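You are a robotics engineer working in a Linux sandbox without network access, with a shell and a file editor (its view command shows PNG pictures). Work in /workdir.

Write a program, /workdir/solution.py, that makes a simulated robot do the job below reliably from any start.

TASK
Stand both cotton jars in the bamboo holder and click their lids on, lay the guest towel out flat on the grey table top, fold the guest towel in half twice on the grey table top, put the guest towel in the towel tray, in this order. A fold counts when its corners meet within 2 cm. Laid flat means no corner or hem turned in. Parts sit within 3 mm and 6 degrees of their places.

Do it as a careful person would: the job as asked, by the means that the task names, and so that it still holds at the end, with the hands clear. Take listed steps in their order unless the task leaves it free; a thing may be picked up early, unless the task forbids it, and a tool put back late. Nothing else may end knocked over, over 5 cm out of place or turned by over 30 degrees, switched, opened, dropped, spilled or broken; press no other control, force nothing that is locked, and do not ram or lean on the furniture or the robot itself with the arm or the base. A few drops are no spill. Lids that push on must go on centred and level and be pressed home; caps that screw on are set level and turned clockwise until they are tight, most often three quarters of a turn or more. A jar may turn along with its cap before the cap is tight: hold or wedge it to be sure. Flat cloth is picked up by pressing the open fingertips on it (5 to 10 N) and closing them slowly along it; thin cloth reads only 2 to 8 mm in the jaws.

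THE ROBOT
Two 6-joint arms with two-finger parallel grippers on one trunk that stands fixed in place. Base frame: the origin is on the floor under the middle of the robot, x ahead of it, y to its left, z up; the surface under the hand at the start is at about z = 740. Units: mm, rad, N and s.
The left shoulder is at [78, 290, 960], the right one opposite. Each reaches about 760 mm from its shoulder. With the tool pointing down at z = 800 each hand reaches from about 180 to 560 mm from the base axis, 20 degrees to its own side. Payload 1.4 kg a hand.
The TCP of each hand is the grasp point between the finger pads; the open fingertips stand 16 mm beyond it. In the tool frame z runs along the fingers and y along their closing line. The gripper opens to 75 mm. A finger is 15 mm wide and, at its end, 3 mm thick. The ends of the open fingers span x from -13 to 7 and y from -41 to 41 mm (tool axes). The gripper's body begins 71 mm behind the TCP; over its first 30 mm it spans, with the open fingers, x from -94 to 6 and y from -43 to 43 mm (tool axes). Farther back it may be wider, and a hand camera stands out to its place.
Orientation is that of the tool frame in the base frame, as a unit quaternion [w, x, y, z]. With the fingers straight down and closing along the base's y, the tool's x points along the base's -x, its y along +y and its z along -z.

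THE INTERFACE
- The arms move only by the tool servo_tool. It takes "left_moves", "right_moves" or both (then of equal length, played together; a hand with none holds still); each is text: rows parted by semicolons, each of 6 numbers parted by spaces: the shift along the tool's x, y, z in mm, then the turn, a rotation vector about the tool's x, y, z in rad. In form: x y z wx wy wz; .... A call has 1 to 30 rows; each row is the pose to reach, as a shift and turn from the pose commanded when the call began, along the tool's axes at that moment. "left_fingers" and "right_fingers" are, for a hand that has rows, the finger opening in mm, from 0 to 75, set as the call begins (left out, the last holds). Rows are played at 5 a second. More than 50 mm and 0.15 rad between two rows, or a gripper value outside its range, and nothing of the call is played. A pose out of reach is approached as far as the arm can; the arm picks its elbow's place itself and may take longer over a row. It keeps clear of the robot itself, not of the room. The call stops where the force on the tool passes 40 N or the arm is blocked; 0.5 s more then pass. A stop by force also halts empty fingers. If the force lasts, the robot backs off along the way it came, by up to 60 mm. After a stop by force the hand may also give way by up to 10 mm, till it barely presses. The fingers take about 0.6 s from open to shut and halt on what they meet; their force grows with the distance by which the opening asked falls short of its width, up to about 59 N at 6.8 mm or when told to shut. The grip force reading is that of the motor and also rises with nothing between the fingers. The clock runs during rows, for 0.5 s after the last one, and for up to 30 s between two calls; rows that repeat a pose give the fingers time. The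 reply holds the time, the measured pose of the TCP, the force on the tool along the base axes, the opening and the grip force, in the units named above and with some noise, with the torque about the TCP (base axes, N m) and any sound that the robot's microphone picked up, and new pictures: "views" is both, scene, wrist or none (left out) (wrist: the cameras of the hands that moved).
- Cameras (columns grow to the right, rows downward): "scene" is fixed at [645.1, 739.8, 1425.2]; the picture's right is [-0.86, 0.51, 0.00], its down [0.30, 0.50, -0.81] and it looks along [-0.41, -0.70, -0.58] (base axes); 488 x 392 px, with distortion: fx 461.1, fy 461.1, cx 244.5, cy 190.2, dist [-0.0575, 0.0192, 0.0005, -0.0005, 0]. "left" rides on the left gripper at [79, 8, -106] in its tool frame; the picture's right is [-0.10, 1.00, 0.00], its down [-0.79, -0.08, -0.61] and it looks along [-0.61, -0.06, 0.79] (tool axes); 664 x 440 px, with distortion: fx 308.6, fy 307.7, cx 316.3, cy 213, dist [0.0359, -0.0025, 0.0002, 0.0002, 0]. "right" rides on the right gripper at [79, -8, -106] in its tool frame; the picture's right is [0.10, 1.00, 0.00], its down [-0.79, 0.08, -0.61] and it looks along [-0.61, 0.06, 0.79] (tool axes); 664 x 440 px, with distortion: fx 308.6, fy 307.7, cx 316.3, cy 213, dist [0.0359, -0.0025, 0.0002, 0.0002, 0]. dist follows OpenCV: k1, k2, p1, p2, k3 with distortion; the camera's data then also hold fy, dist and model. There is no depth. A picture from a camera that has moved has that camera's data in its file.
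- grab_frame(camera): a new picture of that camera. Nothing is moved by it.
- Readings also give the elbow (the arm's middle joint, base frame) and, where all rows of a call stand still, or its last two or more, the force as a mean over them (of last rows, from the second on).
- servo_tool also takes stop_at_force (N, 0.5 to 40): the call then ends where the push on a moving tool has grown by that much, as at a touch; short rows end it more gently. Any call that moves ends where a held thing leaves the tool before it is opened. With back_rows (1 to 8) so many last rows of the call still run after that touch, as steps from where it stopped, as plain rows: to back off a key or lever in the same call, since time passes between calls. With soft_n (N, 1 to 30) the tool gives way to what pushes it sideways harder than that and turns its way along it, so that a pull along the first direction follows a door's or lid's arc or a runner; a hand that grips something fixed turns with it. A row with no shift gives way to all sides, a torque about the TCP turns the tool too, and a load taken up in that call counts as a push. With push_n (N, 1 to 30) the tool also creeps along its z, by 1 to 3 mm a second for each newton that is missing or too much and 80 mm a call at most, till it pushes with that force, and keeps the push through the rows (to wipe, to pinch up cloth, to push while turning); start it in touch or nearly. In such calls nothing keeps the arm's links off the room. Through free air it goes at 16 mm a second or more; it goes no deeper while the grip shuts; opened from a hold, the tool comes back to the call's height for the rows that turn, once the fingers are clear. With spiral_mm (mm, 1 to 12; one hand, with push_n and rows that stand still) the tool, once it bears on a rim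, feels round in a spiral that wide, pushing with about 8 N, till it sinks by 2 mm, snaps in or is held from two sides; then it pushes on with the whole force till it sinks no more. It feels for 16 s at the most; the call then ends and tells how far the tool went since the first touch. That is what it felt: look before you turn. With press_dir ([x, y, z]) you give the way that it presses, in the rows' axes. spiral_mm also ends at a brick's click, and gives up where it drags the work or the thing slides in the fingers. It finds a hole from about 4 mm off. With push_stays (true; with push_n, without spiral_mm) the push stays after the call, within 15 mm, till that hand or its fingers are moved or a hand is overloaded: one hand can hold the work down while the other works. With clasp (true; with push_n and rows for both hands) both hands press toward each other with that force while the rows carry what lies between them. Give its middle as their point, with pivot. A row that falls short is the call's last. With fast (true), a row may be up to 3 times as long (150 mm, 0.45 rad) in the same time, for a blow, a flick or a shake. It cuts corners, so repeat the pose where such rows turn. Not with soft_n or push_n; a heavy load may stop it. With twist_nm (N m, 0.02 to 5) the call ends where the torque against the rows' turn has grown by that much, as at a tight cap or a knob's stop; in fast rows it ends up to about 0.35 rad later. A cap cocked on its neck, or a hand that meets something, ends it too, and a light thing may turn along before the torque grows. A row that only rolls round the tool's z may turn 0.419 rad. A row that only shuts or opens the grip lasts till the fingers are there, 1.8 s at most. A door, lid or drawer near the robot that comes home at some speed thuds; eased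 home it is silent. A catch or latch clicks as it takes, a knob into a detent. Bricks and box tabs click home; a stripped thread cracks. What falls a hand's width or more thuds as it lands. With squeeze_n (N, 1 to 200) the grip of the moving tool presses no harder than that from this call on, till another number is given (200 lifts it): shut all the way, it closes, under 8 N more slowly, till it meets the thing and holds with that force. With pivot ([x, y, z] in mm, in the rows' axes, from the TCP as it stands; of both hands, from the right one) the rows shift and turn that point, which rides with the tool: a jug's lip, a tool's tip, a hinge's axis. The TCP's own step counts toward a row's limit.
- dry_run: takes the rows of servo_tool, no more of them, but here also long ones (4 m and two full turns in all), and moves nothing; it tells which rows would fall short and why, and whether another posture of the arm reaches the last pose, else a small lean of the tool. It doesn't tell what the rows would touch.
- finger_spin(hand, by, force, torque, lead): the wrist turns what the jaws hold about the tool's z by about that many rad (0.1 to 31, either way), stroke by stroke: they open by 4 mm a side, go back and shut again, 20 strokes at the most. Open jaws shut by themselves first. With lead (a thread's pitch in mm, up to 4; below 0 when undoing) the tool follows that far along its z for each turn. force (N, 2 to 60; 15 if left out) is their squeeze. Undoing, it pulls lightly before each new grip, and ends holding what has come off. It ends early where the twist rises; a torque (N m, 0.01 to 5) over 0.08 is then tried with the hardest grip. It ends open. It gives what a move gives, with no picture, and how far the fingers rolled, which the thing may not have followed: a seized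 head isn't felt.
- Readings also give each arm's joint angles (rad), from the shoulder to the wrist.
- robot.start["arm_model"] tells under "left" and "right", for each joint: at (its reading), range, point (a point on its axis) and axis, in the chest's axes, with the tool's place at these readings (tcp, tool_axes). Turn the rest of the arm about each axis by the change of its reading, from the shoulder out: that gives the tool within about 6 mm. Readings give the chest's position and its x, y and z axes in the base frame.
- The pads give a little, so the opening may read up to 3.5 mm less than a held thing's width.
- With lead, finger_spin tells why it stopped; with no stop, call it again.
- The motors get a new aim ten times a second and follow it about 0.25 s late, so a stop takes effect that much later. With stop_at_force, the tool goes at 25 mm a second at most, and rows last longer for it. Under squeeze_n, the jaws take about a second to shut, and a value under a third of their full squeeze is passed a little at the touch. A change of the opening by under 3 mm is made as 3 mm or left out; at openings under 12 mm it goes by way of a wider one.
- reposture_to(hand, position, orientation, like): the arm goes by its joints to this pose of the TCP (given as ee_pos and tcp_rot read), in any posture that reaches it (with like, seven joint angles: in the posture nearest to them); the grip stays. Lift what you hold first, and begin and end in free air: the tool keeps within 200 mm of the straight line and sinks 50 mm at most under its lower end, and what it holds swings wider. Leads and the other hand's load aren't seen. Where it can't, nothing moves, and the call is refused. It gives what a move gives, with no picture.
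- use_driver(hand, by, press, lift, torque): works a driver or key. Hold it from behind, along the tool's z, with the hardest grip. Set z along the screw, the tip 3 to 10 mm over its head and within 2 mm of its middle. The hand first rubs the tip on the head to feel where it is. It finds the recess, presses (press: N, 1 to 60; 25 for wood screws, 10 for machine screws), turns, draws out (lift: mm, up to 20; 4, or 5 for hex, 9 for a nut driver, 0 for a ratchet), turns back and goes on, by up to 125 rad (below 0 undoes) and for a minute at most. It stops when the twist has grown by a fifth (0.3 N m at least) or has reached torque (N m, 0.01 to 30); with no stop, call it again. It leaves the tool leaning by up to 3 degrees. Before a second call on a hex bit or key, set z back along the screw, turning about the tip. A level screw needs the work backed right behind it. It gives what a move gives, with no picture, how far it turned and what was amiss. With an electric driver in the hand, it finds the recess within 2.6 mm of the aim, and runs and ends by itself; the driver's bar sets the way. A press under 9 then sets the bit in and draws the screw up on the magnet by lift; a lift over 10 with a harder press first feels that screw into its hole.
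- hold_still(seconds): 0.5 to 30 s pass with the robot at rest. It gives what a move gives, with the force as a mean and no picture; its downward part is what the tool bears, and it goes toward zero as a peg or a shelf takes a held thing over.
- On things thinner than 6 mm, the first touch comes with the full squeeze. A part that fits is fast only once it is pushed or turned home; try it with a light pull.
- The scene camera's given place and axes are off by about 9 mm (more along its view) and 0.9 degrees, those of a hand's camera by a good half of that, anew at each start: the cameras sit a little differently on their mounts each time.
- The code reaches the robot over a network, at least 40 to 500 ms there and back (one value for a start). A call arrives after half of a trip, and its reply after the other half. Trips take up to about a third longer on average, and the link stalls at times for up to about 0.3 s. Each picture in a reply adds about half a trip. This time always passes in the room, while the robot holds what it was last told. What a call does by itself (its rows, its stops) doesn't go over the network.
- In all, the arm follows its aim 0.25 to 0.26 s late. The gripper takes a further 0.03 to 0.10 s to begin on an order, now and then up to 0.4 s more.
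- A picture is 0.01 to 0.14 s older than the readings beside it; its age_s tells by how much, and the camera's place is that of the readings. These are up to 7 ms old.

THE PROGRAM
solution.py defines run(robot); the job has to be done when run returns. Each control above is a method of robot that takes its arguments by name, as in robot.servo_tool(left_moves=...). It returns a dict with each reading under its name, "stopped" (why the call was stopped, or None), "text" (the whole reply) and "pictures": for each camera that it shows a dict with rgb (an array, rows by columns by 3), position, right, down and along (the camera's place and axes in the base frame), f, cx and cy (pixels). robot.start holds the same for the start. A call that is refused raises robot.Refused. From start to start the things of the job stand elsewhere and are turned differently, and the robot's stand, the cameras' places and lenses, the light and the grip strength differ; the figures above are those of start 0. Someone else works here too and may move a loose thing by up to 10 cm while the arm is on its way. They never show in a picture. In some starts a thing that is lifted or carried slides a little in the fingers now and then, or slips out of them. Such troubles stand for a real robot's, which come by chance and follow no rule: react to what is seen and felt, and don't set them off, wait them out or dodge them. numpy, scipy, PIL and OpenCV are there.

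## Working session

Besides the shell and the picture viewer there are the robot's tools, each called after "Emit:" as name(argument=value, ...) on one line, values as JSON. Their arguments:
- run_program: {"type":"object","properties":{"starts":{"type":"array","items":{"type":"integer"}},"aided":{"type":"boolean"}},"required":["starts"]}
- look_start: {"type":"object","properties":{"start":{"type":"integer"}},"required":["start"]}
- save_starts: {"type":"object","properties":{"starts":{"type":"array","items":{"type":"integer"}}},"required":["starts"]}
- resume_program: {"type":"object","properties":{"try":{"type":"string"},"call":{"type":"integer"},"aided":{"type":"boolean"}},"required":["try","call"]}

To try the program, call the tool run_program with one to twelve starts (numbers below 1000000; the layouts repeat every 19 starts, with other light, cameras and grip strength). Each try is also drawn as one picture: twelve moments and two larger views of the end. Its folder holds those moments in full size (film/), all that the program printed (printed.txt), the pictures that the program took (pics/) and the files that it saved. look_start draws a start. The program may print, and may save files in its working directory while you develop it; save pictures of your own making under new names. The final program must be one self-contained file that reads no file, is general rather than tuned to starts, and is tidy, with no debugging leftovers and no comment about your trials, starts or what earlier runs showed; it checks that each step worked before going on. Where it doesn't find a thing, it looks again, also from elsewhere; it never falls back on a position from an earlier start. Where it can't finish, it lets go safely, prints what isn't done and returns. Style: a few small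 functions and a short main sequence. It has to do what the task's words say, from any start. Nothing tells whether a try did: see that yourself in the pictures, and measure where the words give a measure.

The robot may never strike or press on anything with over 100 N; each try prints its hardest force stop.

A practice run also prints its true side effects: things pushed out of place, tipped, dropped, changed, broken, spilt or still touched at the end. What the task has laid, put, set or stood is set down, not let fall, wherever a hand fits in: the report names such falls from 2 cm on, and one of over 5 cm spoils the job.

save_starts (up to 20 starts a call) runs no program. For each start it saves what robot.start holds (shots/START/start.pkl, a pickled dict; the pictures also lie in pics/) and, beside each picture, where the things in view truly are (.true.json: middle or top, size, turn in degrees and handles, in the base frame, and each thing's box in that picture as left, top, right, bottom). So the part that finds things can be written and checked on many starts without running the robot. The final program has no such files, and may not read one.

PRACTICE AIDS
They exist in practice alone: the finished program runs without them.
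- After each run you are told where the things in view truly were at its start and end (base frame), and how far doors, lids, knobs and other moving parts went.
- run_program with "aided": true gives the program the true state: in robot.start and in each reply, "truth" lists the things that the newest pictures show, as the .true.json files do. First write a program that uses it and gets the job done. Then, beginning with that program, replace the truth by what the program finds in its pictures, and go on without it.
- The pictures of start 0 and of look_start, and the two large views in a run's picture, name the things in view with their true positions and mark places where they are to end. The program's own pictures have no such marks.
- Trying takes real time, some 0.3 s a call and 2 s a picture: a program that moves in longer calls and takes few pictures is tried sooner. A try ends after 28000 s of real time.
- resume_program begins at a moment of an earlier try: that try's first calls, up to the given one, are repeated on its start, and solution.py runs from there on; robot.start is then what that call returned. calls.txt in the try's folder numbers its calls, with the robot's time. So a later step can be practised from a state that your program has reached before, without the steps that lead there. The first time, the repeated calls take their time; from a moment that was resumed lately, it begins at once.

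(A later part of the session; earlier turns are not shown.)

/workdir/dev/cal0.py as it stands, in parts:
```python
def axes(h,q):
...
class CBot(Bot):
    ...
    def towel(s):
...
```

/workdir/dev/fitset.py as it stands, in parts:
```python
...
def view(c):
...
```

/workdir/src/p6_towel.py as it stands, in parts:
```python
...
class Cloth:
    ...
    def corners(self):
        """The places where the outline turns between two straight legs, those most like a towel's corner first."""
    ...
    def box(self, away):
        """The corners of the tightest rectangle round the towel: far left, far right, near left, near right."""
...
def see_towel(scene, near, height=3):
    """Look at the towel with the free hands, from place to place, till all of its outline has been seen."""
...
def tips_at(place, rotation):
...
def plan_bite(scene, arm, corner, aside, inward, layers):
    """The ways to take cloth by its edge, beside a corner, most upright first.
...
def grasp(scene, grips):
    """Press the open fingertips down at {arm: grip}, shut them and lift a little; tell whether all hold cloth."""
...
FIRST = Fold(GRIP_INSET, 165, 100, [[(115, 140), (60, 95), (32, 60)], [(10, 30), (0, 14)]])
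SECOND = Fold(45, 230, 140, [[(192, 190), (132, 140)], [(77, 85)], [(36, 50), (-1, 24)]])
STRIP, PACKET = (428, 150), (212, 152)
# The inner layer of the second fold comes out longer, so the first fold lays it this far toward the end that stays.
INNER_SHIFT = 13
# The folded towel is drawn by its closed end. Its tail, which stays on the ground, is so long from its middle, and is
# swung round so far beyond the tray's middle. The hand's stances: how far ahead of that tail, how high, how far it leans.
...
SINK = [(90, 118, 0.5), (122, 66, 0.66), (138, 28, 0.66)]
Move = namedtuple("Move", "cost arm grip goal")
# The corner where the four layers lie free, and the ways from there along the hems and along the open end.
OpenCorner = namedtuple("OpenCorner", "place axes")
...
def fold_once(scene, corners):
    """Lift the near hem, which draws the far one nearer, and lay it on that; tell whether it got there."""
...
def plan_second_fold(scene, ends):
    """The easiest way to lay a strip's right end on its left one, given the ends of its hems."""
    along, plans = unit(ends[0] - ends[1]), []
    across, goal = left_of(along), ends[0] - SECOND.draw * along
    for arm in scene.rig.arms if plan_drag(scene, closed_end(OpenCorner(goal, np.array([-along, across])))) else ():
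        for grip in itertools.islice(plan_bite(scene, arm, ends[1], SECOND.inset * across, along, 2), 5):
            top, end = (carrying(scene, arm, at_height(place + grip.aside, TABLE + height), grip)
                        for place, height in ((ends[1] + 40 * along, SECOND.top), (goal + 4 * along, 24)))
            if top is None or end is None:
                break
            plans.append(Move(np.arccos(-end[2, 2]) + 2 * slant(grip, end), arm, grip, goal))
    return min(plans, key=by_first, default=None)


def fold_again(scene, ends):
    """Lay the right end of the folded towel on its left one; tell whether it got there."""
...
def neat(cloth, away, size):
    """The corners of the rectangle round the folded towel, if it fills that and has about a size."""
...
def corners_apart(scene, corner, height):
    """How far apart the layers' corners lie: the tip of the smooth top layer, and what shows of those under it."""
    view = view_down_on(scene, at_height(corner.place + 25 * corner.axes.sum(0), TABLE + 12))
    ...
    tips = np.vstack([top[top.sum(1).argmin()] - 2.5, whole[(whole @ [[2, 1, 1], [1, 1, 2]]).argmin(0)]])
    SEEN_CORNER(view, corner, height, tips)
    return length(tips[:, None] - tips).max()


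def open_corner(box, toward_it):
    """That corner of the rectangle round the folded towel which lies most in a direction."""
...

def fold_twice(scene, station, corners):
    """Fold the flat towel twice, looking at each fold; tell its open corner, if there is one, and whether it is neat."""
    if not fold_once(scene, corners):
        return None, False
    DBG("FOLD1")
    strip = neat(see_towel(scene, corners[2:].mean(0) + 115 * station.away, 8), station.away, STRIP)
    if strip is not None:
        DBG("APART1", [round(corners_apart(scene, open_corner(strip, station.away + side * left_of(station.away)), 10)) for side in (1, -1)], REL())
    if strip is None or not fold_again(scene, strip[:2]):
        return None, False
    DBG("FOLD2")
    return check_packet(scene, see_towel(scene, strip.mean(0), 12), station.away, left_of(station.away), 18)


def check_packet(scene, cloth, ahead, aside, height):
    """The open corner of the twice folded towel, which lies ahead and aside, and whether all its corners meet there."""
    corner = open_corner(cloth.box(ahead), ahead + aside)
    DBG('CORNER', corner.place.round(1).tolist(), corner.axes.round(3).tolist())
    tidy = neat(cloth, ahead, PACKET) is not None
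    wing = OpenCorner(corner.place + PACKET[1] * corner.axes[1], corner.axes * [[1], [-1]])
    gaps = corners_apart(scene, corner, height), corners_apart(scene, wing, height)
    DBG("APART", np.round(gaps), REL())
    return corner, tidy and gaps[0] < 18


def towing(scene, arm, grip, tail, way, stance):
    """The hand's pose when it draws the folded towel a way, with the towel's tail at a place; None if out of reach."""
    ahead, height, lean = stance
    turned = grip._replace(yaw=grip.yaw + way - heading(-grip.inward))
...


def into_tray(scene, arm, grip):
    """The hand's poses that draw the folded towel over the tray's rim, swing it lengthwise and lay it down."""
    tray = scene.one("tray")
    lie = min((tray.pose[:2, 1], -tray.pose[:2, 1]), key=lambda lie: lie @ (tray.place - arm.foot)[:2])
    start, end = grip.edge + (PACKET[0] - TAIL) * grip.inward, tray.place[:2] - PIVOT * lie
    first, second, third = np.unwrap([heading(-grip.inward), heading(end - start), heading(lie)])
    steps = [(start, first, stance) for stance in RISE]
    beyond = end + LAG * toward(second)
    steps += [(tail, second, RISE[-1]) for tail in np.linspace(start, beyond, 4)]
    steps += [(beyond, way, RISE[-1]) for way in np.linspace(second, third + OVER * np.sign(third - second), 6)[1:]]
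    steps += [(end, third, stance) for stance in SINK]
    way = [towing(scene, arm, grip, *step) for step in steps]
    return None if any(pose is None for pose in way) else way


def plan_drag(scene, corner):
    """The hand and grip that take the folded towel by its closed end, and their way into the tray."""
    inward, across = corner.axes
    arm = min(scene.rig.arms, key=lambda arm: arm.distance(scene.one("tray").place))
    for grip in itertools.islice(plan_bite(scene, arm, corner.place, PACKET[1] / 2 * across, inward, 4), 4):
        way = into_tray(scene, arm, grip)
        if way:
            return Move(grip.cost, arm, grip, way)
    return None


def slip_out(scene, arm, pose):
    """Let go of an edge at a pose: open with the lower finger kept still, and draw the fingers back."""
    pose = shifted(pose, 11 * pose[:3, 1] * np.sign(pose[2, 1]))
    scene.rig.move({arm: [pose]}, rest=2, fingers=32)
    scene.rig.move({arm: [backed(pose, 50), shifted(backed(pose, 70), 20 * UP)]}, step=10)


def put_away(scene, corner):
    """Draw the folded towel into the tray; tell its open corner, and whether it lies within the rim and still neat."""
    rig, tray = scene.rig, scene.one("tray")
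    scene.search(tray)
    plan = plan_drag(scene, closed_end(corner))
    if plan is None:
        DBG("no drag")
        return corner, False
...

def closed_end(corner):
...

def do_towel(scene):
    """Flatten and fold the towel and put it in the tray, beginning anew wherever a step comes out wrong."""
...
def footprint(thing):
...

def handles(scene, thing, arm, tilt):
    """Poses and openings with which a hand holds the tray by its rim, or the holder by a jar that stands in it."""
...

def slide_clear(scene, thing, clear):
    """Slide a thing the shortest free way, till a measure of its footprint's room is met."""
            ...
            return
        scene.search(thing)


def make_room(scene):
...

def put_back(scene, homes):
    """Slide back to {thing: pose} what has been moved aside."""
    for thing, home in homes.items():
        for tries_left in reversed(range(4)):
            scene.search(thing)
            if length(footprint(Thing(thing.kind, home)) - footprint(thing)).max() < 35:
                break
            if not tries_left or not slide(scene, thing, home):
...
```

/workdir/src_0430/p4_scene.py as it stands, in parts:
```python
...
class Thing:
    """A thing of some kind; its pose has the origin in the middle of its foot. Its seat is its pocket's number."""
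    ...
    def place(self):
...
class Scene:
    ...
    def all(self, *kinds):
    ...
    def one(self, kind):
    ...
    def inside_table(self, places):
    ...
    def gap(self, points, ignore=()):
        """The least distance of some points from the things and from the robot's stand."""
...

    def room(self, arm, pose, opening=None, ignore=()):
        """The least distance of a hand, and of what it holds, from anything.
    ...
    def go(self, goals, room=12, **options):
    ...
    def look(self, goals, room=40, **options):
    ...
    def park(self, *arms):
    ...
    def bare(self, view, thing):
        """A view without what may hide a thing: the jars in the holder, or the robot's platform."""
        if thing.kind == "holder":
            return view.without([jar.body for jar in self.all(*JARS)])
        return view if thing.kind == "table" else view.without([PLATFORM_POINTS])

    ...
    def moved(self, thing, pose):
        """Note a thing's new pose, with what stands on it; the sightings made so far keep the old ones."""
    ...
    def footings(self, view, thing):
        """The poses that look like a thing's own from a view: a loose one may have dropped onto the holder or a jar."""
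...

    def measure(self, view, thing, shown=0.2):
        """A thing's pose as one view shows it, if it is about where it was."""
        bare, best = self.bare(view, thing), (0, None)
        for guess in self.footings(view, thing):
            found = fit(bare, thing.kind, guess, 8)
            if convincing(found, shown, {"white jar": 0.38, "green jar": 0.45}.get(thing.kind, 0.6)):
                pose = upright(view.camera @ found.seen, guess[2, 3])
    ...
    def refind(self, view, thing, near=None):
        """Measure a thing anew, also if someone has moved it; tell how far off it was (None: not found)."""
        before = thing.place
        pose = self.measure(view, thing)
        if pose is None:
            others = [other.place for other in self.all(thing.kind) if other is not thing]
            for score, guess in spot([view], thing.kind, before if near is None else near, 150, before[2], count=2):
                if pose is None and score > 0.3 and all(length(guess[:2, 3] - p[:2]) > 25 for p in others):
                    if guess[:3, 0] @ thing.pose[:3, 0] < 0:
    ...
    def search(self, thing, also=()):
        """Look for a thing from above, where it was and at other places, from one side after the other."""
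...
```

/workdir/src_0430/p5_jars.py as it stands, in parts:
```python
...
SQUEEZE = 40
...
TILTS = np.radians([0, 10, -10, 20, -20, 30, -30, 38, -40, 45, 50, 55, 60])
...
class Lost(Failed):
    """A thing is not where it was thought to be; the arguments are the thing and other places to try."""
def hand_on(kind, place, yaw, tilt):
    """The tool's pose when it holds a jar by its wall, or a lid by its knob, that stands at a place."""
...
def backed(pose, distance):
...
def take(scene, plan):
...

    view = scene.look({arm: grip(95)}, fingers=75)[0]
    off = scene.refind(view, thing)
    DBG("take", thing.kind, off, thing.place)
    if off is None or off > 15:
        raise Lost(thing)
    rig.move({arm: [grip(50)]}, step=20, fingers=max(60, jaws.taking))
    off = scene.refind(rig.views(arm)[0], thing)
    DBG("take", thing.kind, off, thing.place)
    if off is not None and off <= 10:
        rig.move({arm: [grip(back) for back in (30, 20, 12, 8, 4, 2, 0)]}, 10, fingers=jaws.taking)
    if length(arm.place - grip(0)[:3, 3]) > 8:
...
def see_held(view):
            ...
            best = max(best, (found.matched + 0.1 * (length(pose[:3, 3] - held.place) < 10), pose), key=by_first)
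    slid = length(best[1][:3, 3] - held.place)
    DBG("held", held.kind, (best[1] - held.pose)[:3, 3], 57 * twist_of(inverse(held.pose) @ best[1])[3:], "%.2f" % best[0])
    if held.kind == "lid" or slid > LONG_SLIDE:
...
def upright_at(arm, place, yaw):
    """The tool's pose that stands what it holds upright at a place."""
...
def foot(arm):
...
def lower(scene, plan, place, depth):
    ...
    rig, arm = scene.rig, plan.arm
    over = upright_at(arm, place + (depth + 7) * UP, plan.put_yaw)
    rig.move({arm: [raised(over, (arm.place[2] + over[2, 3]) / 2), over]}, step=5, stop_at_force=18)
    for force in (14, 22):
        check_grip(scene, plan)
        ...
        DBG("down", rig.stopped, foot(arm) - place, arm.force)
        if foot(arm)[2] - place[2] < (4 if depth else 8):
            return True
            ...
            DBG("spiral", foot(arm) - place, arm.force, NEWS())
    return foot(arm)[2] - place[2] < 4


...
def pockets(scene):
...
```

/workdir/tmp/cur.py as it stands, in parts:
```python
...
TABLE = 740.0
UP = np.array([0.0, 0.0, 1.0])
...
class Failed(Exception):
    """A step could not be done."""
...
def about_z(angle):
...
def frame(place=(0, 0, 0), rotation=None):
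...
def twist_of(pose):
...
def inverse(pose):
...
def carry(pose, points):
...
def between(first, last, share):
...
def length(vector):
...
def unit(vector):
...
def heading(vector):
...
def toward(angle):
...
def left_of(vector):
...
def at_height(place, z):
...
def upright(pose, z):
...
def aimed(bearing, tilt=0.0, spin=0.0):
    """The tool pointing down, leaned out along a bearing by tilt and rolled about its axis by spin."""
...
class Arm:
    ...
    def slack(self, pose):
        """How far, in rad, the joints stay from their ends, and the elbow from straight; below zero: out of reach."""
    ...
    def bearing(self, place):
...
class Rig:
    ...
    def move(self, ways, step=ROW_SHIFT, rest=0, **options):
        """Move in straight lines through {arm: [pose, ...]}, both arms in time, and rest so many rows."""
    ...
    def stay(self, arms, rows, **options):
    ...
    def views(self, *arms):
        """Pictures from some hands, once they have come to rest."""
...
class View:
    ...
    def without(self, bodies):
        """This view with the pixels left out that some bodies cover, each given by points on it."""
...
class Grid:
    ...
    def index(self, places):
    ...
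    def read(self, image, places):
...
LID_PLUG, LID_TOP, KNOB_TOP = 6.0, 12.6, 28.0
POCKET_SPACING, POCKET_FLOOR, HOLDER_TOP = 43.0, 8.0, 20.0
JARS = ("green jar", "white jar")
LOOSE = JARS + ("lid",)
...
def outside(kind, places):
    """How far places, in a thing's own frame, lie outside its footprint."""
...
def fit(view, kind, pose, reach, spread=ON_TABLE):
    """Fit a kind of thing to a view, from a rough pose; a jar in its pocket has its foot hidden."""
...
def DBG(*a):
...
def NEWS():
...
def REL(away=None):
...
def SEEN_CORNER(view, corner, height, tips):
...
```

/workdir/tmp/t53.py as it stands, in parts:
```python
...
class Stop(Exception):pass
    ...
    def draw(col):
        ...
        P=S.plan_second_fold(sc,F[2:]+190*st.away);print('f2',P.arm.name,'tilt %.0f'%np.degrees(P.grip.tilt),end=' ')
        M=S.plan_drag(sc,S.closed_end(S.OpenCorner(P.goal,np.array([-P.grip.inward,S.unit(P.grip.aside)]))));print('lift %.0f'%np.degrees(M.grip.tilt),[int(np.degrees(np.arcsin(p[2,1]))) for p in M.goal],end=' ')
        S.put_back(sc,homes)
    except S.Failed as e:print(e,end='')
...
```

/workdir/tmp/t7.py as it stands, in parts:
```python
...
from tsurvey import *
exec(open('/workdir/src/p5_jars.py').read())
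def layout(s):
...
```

```bash
cd /workdir; cat runs/0[5-9]*/dbg.txt | python3 -c "
import sys,re,numpy as np
z=[];prev=''
for l in sys.stdin:
    if ' held ' in l: prev=l
    if 'down False' in l and 'jar' in prev: z.append(float(re.search(r'\[[^\]]*\] down False \[([^\]]*)\]',l).group(1).split()[2]))
z=np.array(z);print(len(z),np.histogram(z,[-30,-8,-3,-2,-1,0,1,2,3,4,6,20]))"
python3 - <<'E'
p='src/p6_towel.py';s=open(p).read()
def rep(a,b):
    global s
    assert s.count(a)==1,(s.count(a),a)
    s=s.replace(a,b)
def cut(a,b,new):
    global s
    i=s.index(a);j=s.index(b,i);s=s[:i]+new+s[j:]
cut('# The folded towel is drawn by its closed end.','Move = namedtuple','''# The folded towel is drawn by its closed end. Its tail, which stays on the ground, has its middle so far from that
# end, and stops so far short of the tray's middle. The hand's stances: how far ahead of that, how high, how it leans.
TAIL, TAIL_STOP = 187, 65
RISE = [(128, 60, 0.66), (90, 112, 0.5)]
SINK = [(122, 66, 0.66), (138, 28, 0.66)]
''')
rep("[(36, 50), (-1, 24)]","[(34, 50), (-4, 24)]")
rep("(goal + 4 * along, 24)))","(goal + 6 * along, 24)))")
rep("INNER_SHIFT = 13","INNER_SHIFT = 14")
rep("for arm in scene.rig.arms if plan_drag(scene, closed_end(OpenCorner(goal, np.array([-along, across])))) else ():",
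    "for arm in scene.rig.arms if spine_bites(scene, OpenCorner(goal, np.array([-along, across]))) else ():")
cut('def fold_twice(','def towing(','''def fold_twice(scene, station, corners):
    """Fold the flat towel twice, looking at each fold; tell its open corner, if there is one, and whether it is neat."""
    away, left = station.away, left_of(station.away)
    if not fold_once(scene, corners):
        return None, False
    DBG("FOLD1")
    strip = neat(see_towel(scene, corners[2:].mean(0) + 115 * away, 8), away, STRIP)
    if strip is None or any(corners_apart(scene, open_corner(strip, away + side), 10) > 19.5 for side in (-left, left)):
        return None, False
    if not fold_again(scene, strip[:2]):
        return None, False
    DBG("FOLD2")
    return check_packet(scene, see_towel(scene, strip.mean(0), 12), left, 18)


def check_packet(scene, cloth, outward, height):
    """The open corner of the twice folded towel, whose open end faces a way, and whether all its corners meet there.

    The inner layers always show a little beyond the top one; if they seem not to, that has not been made out.
    """
    corner = open_corner(cloth.box(outward), outward - left_of(outward))
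    DBG('CORNER', corner.place.round(1).tolist(), corner.axes.round(3).tolist())
    other = OpenCorner(corner.place + PACKET[1] * corner.axes[1], corner.axes * [[1], [-1]])
    return corner, (neat(cloth, outward, PACKET) is not None and 4 < corners_apart(scene, corner, height) < 17
                    and corners_apart(scene, other, height) < 30)


''')
rep('''    SEEN_CORNER(view, corner, height, tips)
''','''    SEEN_CORNER(view, corner, height, tips); DBG("APART", length(tips[:, None] - tips).max())
''')
cut('def into_tray(','def slip_out(','''def into_tray(scene, arm, grip):
    """The hand's poses that draw the folded towel straight over the tray's rim, as it trails, and lay it down."""
    tray, lead = scene.one("tray"), RISE[-1][0]
    tail, way = grip.edge + TAIL * grip.inward, heading(-grip.inward)
    lengthwise = tray.pose[:2, 1] * np.sign(tray.pose[:2, 1] @ (tray.place[:2] - tail))
    steps = [(tail, way, stance) for stance in RISE]
    for hand in np.linspace(tail + lead * toward(way), tray.place[:2] + (lead - TAIL_STOP) * lengthwise, 9)[1:]:
        way = heading(hand - tail)
        tail = hand - lead * toward(way)
        steps.append((tail, way, RISE[-1]))
    poses = [towing(scene, arm, grip, *step) for step in steps + [(tail, way, stance) for stance in SINK]]
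    return None if any(pose is None for pose in poses) else poses


def spine_bites(scene, corner):
    """The hand on the tray's side, with each of its best grips on the closed end of the folded towel."""
    arm, (along, across) = min(scene.rig.arms, key=lambda arm: arm.distance(scene.one("tray").place)), corner.axes
    grips = plan_bite(scene, arm, corner.place + PACKET[0] * along, PACKET[1] / 2 * across, -along, 4)
    return [(arm, grip) for grip in itertools.islice(grips, 4)]


def plan_drag(scene, corner):
    """The hand and grip that take the folded towel by its closed end, and their way into the tray."""
    moves = (Move(grip.cost, arm, grip, into_tray(scene, arm, grip)) for arm, grip in spine_bites(scene, corner))
    return next((move for move in moves if move.goal), None)


def plan_berth(scene, corner):
    """A pose for the tray, end on to the folded towel and as nearly in line with it as can be."""
    tray, (along, across) = scene.one("tray"), corner.axes
    start = corner.place + [PACKET[0] - TAIL + RISE[-1][0], PACKET[1] / 2] @ corner.axes
    for bend, distance, side in itertools.product(sorted(np.arange(-6, 7) * 0.18, key=abs), (325, 365), (1, -1)):
        way = heading(along) + bend
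        berth = frame(at_height(start + distance * toward(way), TABLE), about_z(way + side * np.pi / 2))
        trial = scene.with_moved(tray, berth)
        if (all(scene.free_for(tray, between(tray.pose, berth, share)) for share in np.linspace(0.2, 1, 5))
                and plan_slide(scene, tray, berth) and plan_drag(trial, corner)):
            DBG("berth", np.degrees(bend), distance, berth[:2, 3])
            return berth
    raise Failed("the tray can't be brought to the towel")


''')
cut('def put_away(','def do_towel(','''def draw_in(scene, corner):
    """Draw the folded towel into the tray; tell whether a hand got hold of it."""
    plan = plan_drag(scene, corner)
    if plan is None:
        DBG("no drag")
        return False
    _, arm, grip, way = plan
    scene.park(scene.rig.other(arm))
    if not (grasp(scene, {arm: grip}) or grasp(scene, {arm: grip})):
        return False
    DBG('leans', [int(np.degrees(np.arcsin(p[2, 1]))) for p in way], REL())
    scene.rig.move({arm: way[:-2]}, step=12)
    DBG("swung", arm.opening, REL())
    scene.rig.move({arm: way[-2:]}, step=10)
    DBG("down", arm.opening, REL())
    slip_out(scene, arm, way[-1])
    return True


def put_away(scene, corner):
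    """Fetch the tray, draw the folded towel in and slide the tray back; tell the open corner and whether all is well.

    The towel's layers would shear if it were swung round, so it is the tray that turns.
    """
    tray = scene.one("tray")
    scene.search(tray)
    stand = tray.pose
    slide_to(scene, tray, plan_berth(scene, corner), 20)
    open_end = -np.sign(tray.pose[:2, 1] @ corner.axes[0])
    drawn = draw_in(scene, corner)
    slide_to(scene, tray, stand, 28)
    if not drawn:
        return corner, False
    DBG("TRAY")
    cloth = see_towel(scene, tray.place[:2], 18)
    beyond = outside("tray", carry(inverse(tray.pose), np.insert(cloth.outline, 2, 0, -1))).max()
    corner, good = check_packet(scene, cloth, open_end * tray.pose[:2, 1], 24)
    DBG("beyond", beyond, "middle", carry(inverse(tray.pose), at_height(cloth.box(tray.pose[:2, 1]).mean(0), 0))[:2], "turn", np.degrees(np.arcsin(corner.axes[0] @ tray.pose[:2, 0])))
    return corner, good and beyond < 0


''')
cut('def handles(','def slide_clear(','''def handles(scene, thing, goal, arm, tilt):
    """The ways, with their openings, in which a hand brings the tray to a pose by its rim, or the holder by a jar."""
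    course = [between(thing.pose, goal, share) @ inverse(thing.pose) for share in np.linspace(0, 1, 7)]
    if thing.kind == "tray":
        rims = carry(thing.pose, [(112, 0, 14), (-112, 0, 14), (0, 142, 14), (0, -142, 14)])
        poses = [tips_at(rim, aimed(heading(rim - thing.place) + spin, tilt)) for rim in rims for spin in (np.pi / 2, -np.pi / 2)]
        return [([change @ pose for change in course], 30) for pose in poses]
    places = [place for place in pockets(scene)
              if length(carry(course[-1], place) - place) > 0.9 * length(goal[:3, 3] - thing.place)]
    return [([hand_on(JARS[0], carry(change, place), arm.bearing(place) + swerve, tilt) for change in course], 68)
            for swerve in (0, 0.4, -0.4, 0.8, -0.8) for place in places]


def plan_slide(scene, thing, goal):
    """The most upright way to slide the tray or the holder toward a pose: the hand, its poses and its opening."""
    for tilt, arm in itertools.product(TILTS, sorted(scene.rig.arms, key=lambda arm: arm.distance(thing.place))):
        for way, opening in handles(scene, thing, goal, arm, tilt):
            held = [one for one in scene.things if outside(one.kind, carry(inverse(one.pose), way[0][:3, 3])) < 12]
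            poses = [backed(end, back) for end in (way[0], way[-1]) for back in (0, 45, 90)] + way[1:-1]
            if all(arm.slack(pose) > 0.1 and scene.room(arm, pose, opening, held if k < 3 else scene.things) > 8
                   for k, pose in enumerate(poses)):
                return arm, way, opening
    return None


def slide(scene, thing, goal):
    """Slide the tray or the holder along the table toward a pose, and measure it; tell whether a hand got at it."""
    rig, plan = scene.rig, plan_slide(scene, thing, goal)
    if plan is None:
        return False
    arm, way, opening = plan
    DBG("slide", thing.kind, twist_of(inverse(thing.pose) @ goal)[[0, 1, 5]] * [1, 1, 57.3], arm.name, np.degrees(np.arccos(-way[0][2, 2])))
    scene.park(rig.other(arm))
    scene.go({arm: backed(way[0], 90)}, room=40, fingers=opening)
    if not rig.move({arm: [backed(way[0], back) for back in (45, 20, 8, 3, 0)]}, 12):
        rig.stay([arm], 6, fingers=0, squeeze_n=SQUEEZE)
        rig.move({arm: way[1:]}, step=6, rest=1)
        scene.moved(thing, upright(arm.pose @ inverse(way[0]) @ thing.pose, TABLE))
        rig.stay([arm], 4, fingers=opening)
    rig.move({arm: [backed(arm.pose, 45), backed(arm.pose, 90)]}, 20)
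    scene.search(thing)
    DBG("slid", twist_of(inverse(goal) @ thing.pose)[[0, 1, 5]] * [1, 1, 57.3], NEWS())
    return True


def slide_to(scene, thing, goal, tolerance):
    """Slide a thing till no part of it is farther than a tolerance from where a pose has it; tell whether it is so."""
    for tries_left in reversed(range(5)):
        if length(footprint(Thing(thing.kind, goal)) - footprint(thing)).max() < tolerance:
            return True
        if not (tries_left and slide(scene, thing, goal)):
            return False


''')
rep('''            return
        scene.search(thing)
''','''            return
''')
i=s.index('def put_back(');s=s[:i]+'''def put_back(scene, homes):
    """See that {thing: pose} stand where they belong, and slide them back if not."""
    for thing, home in homes.items():
        scene.search(thing)
        if not slide_to(scene, thing, home, 28):
            DBG("not back", thing.kind, thing.place - home[:3, 3])
'''
open(p,'w').write(s)

p='src/p4_scene.py';s=open(p).read()
rep('''    def room(self, arm, pose''','''    def free_for(self, thing, pose):
        """Whether a thing has room at a pose; the back of the table, where stores stand, is left alone."""
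        table, points = self.one("table"), footprint(Thing(thing.kind, pose))
        back = table.pose[:3, 1] * np.sign(table.pose[:3, 1] @ table.place)
        return (self.inside_table(points).min() > 0 and ((points - table.place) @ back).max() < 180
                and self.gap(points, [thing]) > 15)

    def with_moved(self, thing, pose):
        """A copy of the scene for planning, with one thing at another pose."""
        scene = copy.copy(self)
        scene.things = [Thing(one.kind, pose) if one is thing else one for one in self.things]
        return scene

    def room(self, arm, pose''')
rep('''            return view.without([jar.body for jar in self.all(*JARS)])
''','''            change = thing.pose @ inverse(self.one("holder").pose)
            return view.without([one.body if one.seat is None else carry(change, one.body) for one in self.all(*LOOSE)])
''')
rep('"""A view without what may hide a thing: the jars in the holder, or the robot\'s platform."""','"""A view without what may hide a thing: jars and lids, or the robot\'s platform."""')
rep('''        pose = self.measure(view, thing)
        if pose is None:
            others =''','''        pose = self.measure(view, thing)
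        if pose is None and thing.kind == "holder":
            pose = self.measure(view, thing, 0.3, self.swings(thing))
        if pose is None:
            others =''')
rep('''    def measure(self, view, thing, shown=0.2):
        """A thing's pose as one view shows it, if it is about where it was."""
        bare, best = self.bare(view, thing), (0, None)
        for guess in self.footings(view, thing):
            found = fit(bare, thing.kind, guess, 8)
''','''    def swings(self, holder):
        """The poses that the holder may have swung to about one of its pockets, as when it is drawn by a jar."""
        return [holder.pose @ frame([x, 0, 0], about_z(angle)) @ frame([-x, 0, 0])
                for x in (-POCKET_SPACING, POCKET_SPACING) for angle in np.arange(-1.2, 1.25, 0.1)]

    def measure(self, view, thing, shown=0.2, guesses=None):
        """A thing's pose as one view shows it, if it is about where it was, or at one of some poses."""
        best = (0, None)
        for guess in guesses or self.footings(view, thing):
            found = fit(self.bare(view, Thing(thing.kind, guess)), thing.kind, guess, 8)
''')
open(p,'w').write(s)

p='src/p5_jars.py';s=open(p).read()
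rep('''    view = scene.look({arm: grip(95)}, fingers=75)[0]
    off = scene.refind(view, thing)
    DBG("take", thing.kind, off, thing.place)
    if off is None or off > 15:
        raise Lost(thing)
    rig.move({arm: [grip(50)]}, step=20, fingers=max(60, jaws.taking))
    off = scene.refind(rig.views(arm)[0], thing)
    DBG("take", thing.kind, off, thing.place)
    if off is not None and off <= 10:
''','''    def still_there(view, reach):
        """One that is cocked on the holder is matched only from above, and is taken where it was seen then."""
        off = scene.refind(view, thing)
        DBG("take", thing.kind, off, thing.place)
        return thing.place[2] > TABLE + 1 if off is None else off < reach

    if not still_there(scene.look({arm: grip(95)}, fingers=75)[0], 15):
        raise Lost(thing)
    rig.move({arm: [grip(50)]}, step=20, fingers=max(60, jaws.taking))
    if still_there(rig.views(arm)[0], 10):
''')
rep('''    slid = length(best[1][:3, 3] - held.place)
''','''    slid = length(best[1][:3, 3] - held.place) + 20 * length(best[1][:3, 2] - held.pose[:3, 2])
''')
rep('''        if foot(arm)[2] - place[2] < (4 if depth else 8):''','''        if foot(arm)[2] - place[2] < (3 if depth else 8):''')
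rep('''    return foot(arm)[2] - place[2] < 4
''','''    return foot(arm)[2] - place[2] < 3
''')
open(p,'w').write(s)
E
cat runs/0[5-9]*/dbg.txt | python3 -c "
import sys,re,numpy as np
z=[];prev=''
for l in sys.stdin:
    if ' held ' in l: prev=l
    if ' down ' in l and 'lid' in prev and re.search('down (True|False)',l): z.append(float(re.search(r'down \w+ \[([^\]]*)\]',l).group(1).split()[2]))
z=np.array(z);print('lid',len(z),np.histogram(z,[-30,-8,-3,-2,-1,0,1,2,3,4,6,20]))"
```

```text
125 (array([ 1,  5,  5, 31, 48, 15,  5,  4,  1,  2,  8]), array([-30,  -8,  -3,  -2,  -1,   0,   1,   2,   3,   4,   6,  20]))
lid 137 (array([ 0,  1,  0,  2,  6, 54, 65,  1,  4,  4,  0]), array([-30,  -8,  -3,  -2,  -1,   0,   1,   2,   3,   4,   6,  20]))
```

```bash
cd /workdir; python3 - <<'E'
p='src/p6_towel.py';s=open(p).read()
def rep(a,b):
    global s
    assert s.count(a)==1,(s.count(a),a)
    s=s.replace(a,b)
rep('''    for bend, distance, side in itertools.product(sorted(np.arange(-6, 7) * 0.18, key=abs), (325, 365), (1, -1)):
        way = heading(along) + bend
        berth = frame(at_height(start + distance * toward(way), TABLE), about_z(way + side * np.pi / 2))
''','''    for bend, back, distance in itertools.product(sorted(np.arange(-6, 7) * 0.18, key=abs), (0, np.pi), (325, 365)):
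        way = heading(along) + bend
        turning = (way - heading(tray.pose[:, 1])) % np.pi - back
        berth = frame(at_height(start + distance * toward(way), TABLE), about_z(turning) @ tray.pose[:3, :3])
''')
open(p,'w').write(s)
p='src/p5_jars.py';s=open(p).read()
rep('''    over = upright_at(arm, place + (depth + 7) * UP, plan.put_yaw)
''','''    over = upright_at(arm, place + (depth + 7) * UP, plan.put_yaw)
    low_enough = place[2] + {0: 8, LID_PLUG: 4}.get(depth, 3)
''')
rep("        if foot(arm)[2] - place[2] < (3 if depth else 8):","        if foot(arm)[2] < low_enough:")
rep("    return foot(arm)[2] - place[2] < 3\n","    return foot(arm)[2] < low_enough\n")
open(p,'w').write(s)
s=open('tmp/t53.py').read()
i=s.index("        M=S.plan_drag");j=s.index("        S.put_back")
s=s[:i]+'''        C=S.OpenCorner(P.goal,np.array([-P.grip.inward,S.unit(P.grip.aside)]));tray=sc.one('tray');stand=tray.pose
        cv2.polylines(im,[px(C.place+np.array([[0,0],[212,0],[212,152],[0,152]])@C.axes)],True,(160,160,0),1)
        S.slide_to(sc,tray,S.plan_berth(sc,C),20);draw((0,0,255))
        M=S.plan_drag(sc,C);print('lift %.0f'%np.degrees(M.grip.tilt),[int(np.degrees(np.arcsin(p[2,1]))) for p in M.goal],end=' ')
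        print(S.slide_to(sc,tray,stand,28),end=' ')
'''+s[j:]
s=s.replace("ims=[]\n","ims=[];S.NEWS=lambda:'';S.DBG=lambda*a:a[0] in('berth','slide','not back') and a[1]!='holder' and print(*[round(x) if isinstance(x,float) else x for x in a],end=' ')\n",1)
open('tmp/t53.py','w').write(s)
E
python3 tmp/t53.py 2>&1 | cut -c1-330
```

```text
0 f2 right tilt 0 berth 0 325 [ 399. -444.] slide tray [-31.  11.  90.] right 0 lift 0 [37, 28, 28, 28, 28, 28, 28, 28, 28, 19, 25, 25] slide tray [-10.9 -31.  -90. ] right 0 True 1.0s
1 slide tray [77.8 54.5  0. ] right 0 f2 right tilt 6 berth -52 325 [ 207.3 -546.8] slide tray [-213.2   90.6   93.4] right 0 lift 0 [37, 28, 28, 28, 28, 28, 28, 28, 28, 28, 37, 37] slide tray [-103.1 -207.4  -93.4] right 0 True slide tray [-77.6 -54.4  -0. ] right 0 1.2s
2 f2 right tilt 0 berth 0 325 [ 399. -444.] slide tray [-31.  11.  90.] right 0 lift 0 [37, 28, 28, 28, 28, 28, 28, 28, 28, 19, 25, 25] slide tray [-10.9 -31.  -90. ] right 0 True 0.7s
3 slide tray [77.8 54.5  0. ] right 0 f2 right tilt 6 berth -52 325 [ 207.3 -546.8] slide tray [-213.2   90.6   93.4] right 0 lift 0 [37, 28, 28, 28, 28, 28, 28, 28, 28, 28, 37, 37] slide tray [-103.1 -207.4  -93.4] right 0 True slide tray [-77.6 -54.4  -0. ] right 0 1.1s
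4 f2 right tilt 0 berth 0 325 [ 399. -504.] slide tray [-71.  11.  90.] right 10 lift 0 [37, 28, 28, 28, 28, 28, 28, 28, 19, 9, 12, 12] slide tray [-10.9 -71.1 -90. ] right 10 True 0.8s
5 f2 right tilt 6 berth 0 325 [ 399. -309.] slide tray [-16.  61.  90.] right 0 lift 0 [37, 28, 28, 28, 28, 28, 28, 28, 28, 28, 37, 37] slide tray [-60.9 -16.  -90. ] right 0 True 1.0s
6 f2 right tilt 18 berth 0 325 [ 399. -249.] slide tray [-26.  61.  90.] right 0 lift 0 [37, 40, 34, 28, 28, 28, 28, 28, 28, 28, 37, 37] slide tray [-60.9 -26.  -90. ] right 0 True 0.9s
7 f2 right tilt 12 berth 0 325 [ 384. -369.] slide tray [-106.   -4.   90.] right 0 lift 0 [37, 28, 28, 28, 28, 28, 28, 28, 28, 28, 37, 37] slide tray [   4.1 -106.   -90. ] right 0 True 1.4s
8 slide tray [114.7  80.3   0. ] right 0 f2 right tilt 6 berth -52 325 [ 207.3 -546.8] slide tray [-199.1   64.8   93.4] right 0 lift 0 [37, 28, 28, 28, 28, 28, 28, 28, 28, 28, 37, 37] slide tray [ -76.5 -194.9  -93.4] right 0 True slide tray [-114.5  -80.2   -0. ] right 0 1.8s
9 f2 right tilt 12 berth 0 325 [ 414. -399.] slide tray [-26. -24.  90.] right 0 lift 0 [37, 28, 28, 28, 28, 28, 28, 28, 28, 28, 25, 25] slide tray [ 24.1 -26.  -90. ] right 0 True 0.9s
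10 f2 right tilt 12 berth 0 325 [ 414. -354.] slide tray [-21.  76.  90.] right 0 lift 0 [37, 28, 28, 28, 28, 28, 28, 28, 28, 28, 37, 37] slide tray [-75.9 -21.  -90. ] right 0 True 1.0s
11 f2 right tilt 12 berth 0 325 [ 414. -354.] slide tray [-21.  26.  90.] right 0 lift 0 [37, 28, 28, 28, 28, 28, 28, 28, 28, 28, 37, 37] slide tray [-25.9 -21.  -90. ] right 0 True 0.8s
12 f2 right tilt 6 berth 0 325 [ 399. -309.] slide tray [-16.  11.  90.] right 0 lift 0 [37, 28, 28, 28, 28, 28, 28, 28, 28, 28, 37, 37] slide tray [-10.9 -16.  -90. ] right 0 True 1.0s
13 f2 right tilt 0 berth 0 325 [ 399. -444.] slide tray [-31.  11.  90.] right 0 lift 0 [37, 28, 28, 28, 28, 28, 28, 28, 28, 19, 25, 25] slide tray [-10.9 -31.  -90. ] right 0 True 0.7s
14 f2 right tilt 0 berth 0 325 [ 399. -444.] slide tray [-31.  11.  90.] right 0 lift 0 [37, 28, 28, 28, 28, 28, 28, 28, 28, 19, 25, 25] slide tray [-10.9 -31.  -90. ] right 0 True 0.6s
15 f2 right tilt 12 berth 10 325 [ 457.2 -363.7] slide tray [-161.3   19.2  100.3] right 0 lift 0 [37, 28, 28, 28, 28, 28, 28, 28, 28, 19, 12, 12] slide tray [ -47.7 -155.2 -100.3] right 0 True 1.1s
16 f2 right tilt 12 berth 10 325 [ 457.2 -363.7] slide tray [-261.3   19.2  100.3] right 0 lift 0 [37, 28, 28, 28, 28, 28, 28, 28, 28, 19, 12, 12] slide tray [ -65.6 -253.6 -100.3] right 0 True 1.0s
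17 f2 right tilt 12 berth 0 325 [ 399. -324.] slide tray [-51.  11.  90.] right 0 lift 0 [37, 28, 28, 28, 28, 28, 28, 28, 28, 28, 37, 37] slide tray [-10.9 -51.  -90. ] right 0 True 1.0s
18 f2 left tilt 30 berth 0 325 [ 399. -234.] slide tray [-41.  61.  90.] right 0 lift 0 [43, 40, 34, 28, 28, 28, 28, 28, 28, 28, 37, 37] slide tray [-60.9 -41.  -90. ] right 0 True 1.1s
```

View /workdir/tmp/v.png

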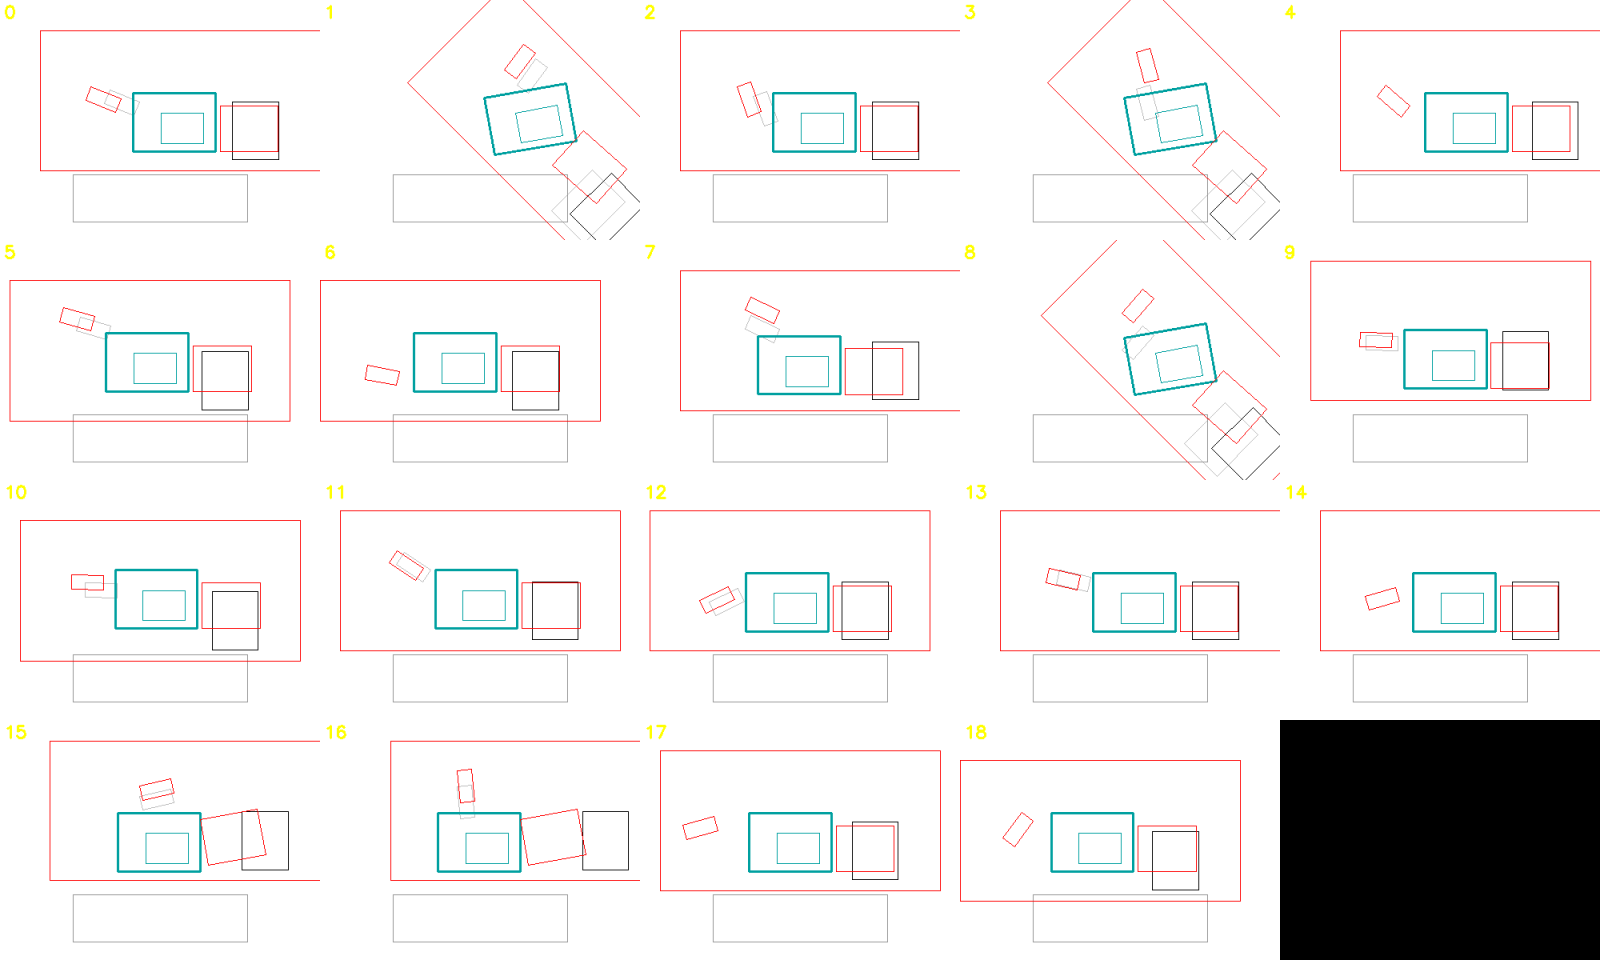

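```bash
cd /workdir; wc -l src/*.py dev/e47.py dev/logwrap.py; cat dev/e47.py; cat dev/build.sh
```

```text
   258 src/p1_geometry.py
    87 src/p2_motion.py
   302 src/p3_vision.py
   364 src/p4_scene.py
   345 src/p5_jars.py
   979 src/p6_towel.py
    21 dev/e47.py
   149 dev/logwrap.py
  2505 total

def run(robot):
    global SCENE, BUDGET, AGAIN, LAG, OVER
    BUDGET, AGAIN = 2500, 1900
    LAG, OVER = variant([(25, 0.15), (35, 0.3)])
    rig = Rig(robot)
    SCENE = scene = Scene(rig)
    scene.survey()
    homes = {thing: thing.pose for thing in scene.all("tray", "holder")}
    fill_holder(scene, JARS)
    fill_holder(scene, ("lid",))
    DBG("ROOM")
    make_room(scene)
    DBG("TOWEL")
    try:
        do_towel(scene)
    except TimeUp:
        print("time up")
        hands_off(scene)
    put_back(scene, homes)
    scene.park(*rig.arms)
#!/bin/bash
# usage: build.sh main.py [resume folder] [calls]
cd /workdir; cat src/p[1-6]_*.py $1 dev/logwrap.py > solution.py
if [ -n "$2" ]; then python3 -c "import sys;sys.path.insert(0,'dev');import lg;lg.link('/workdir/runs/$2')"; echo "RESUME = ('/workdir/runs/$2', $3)" >> solution.py; fi
python3 -c "import solution"
```

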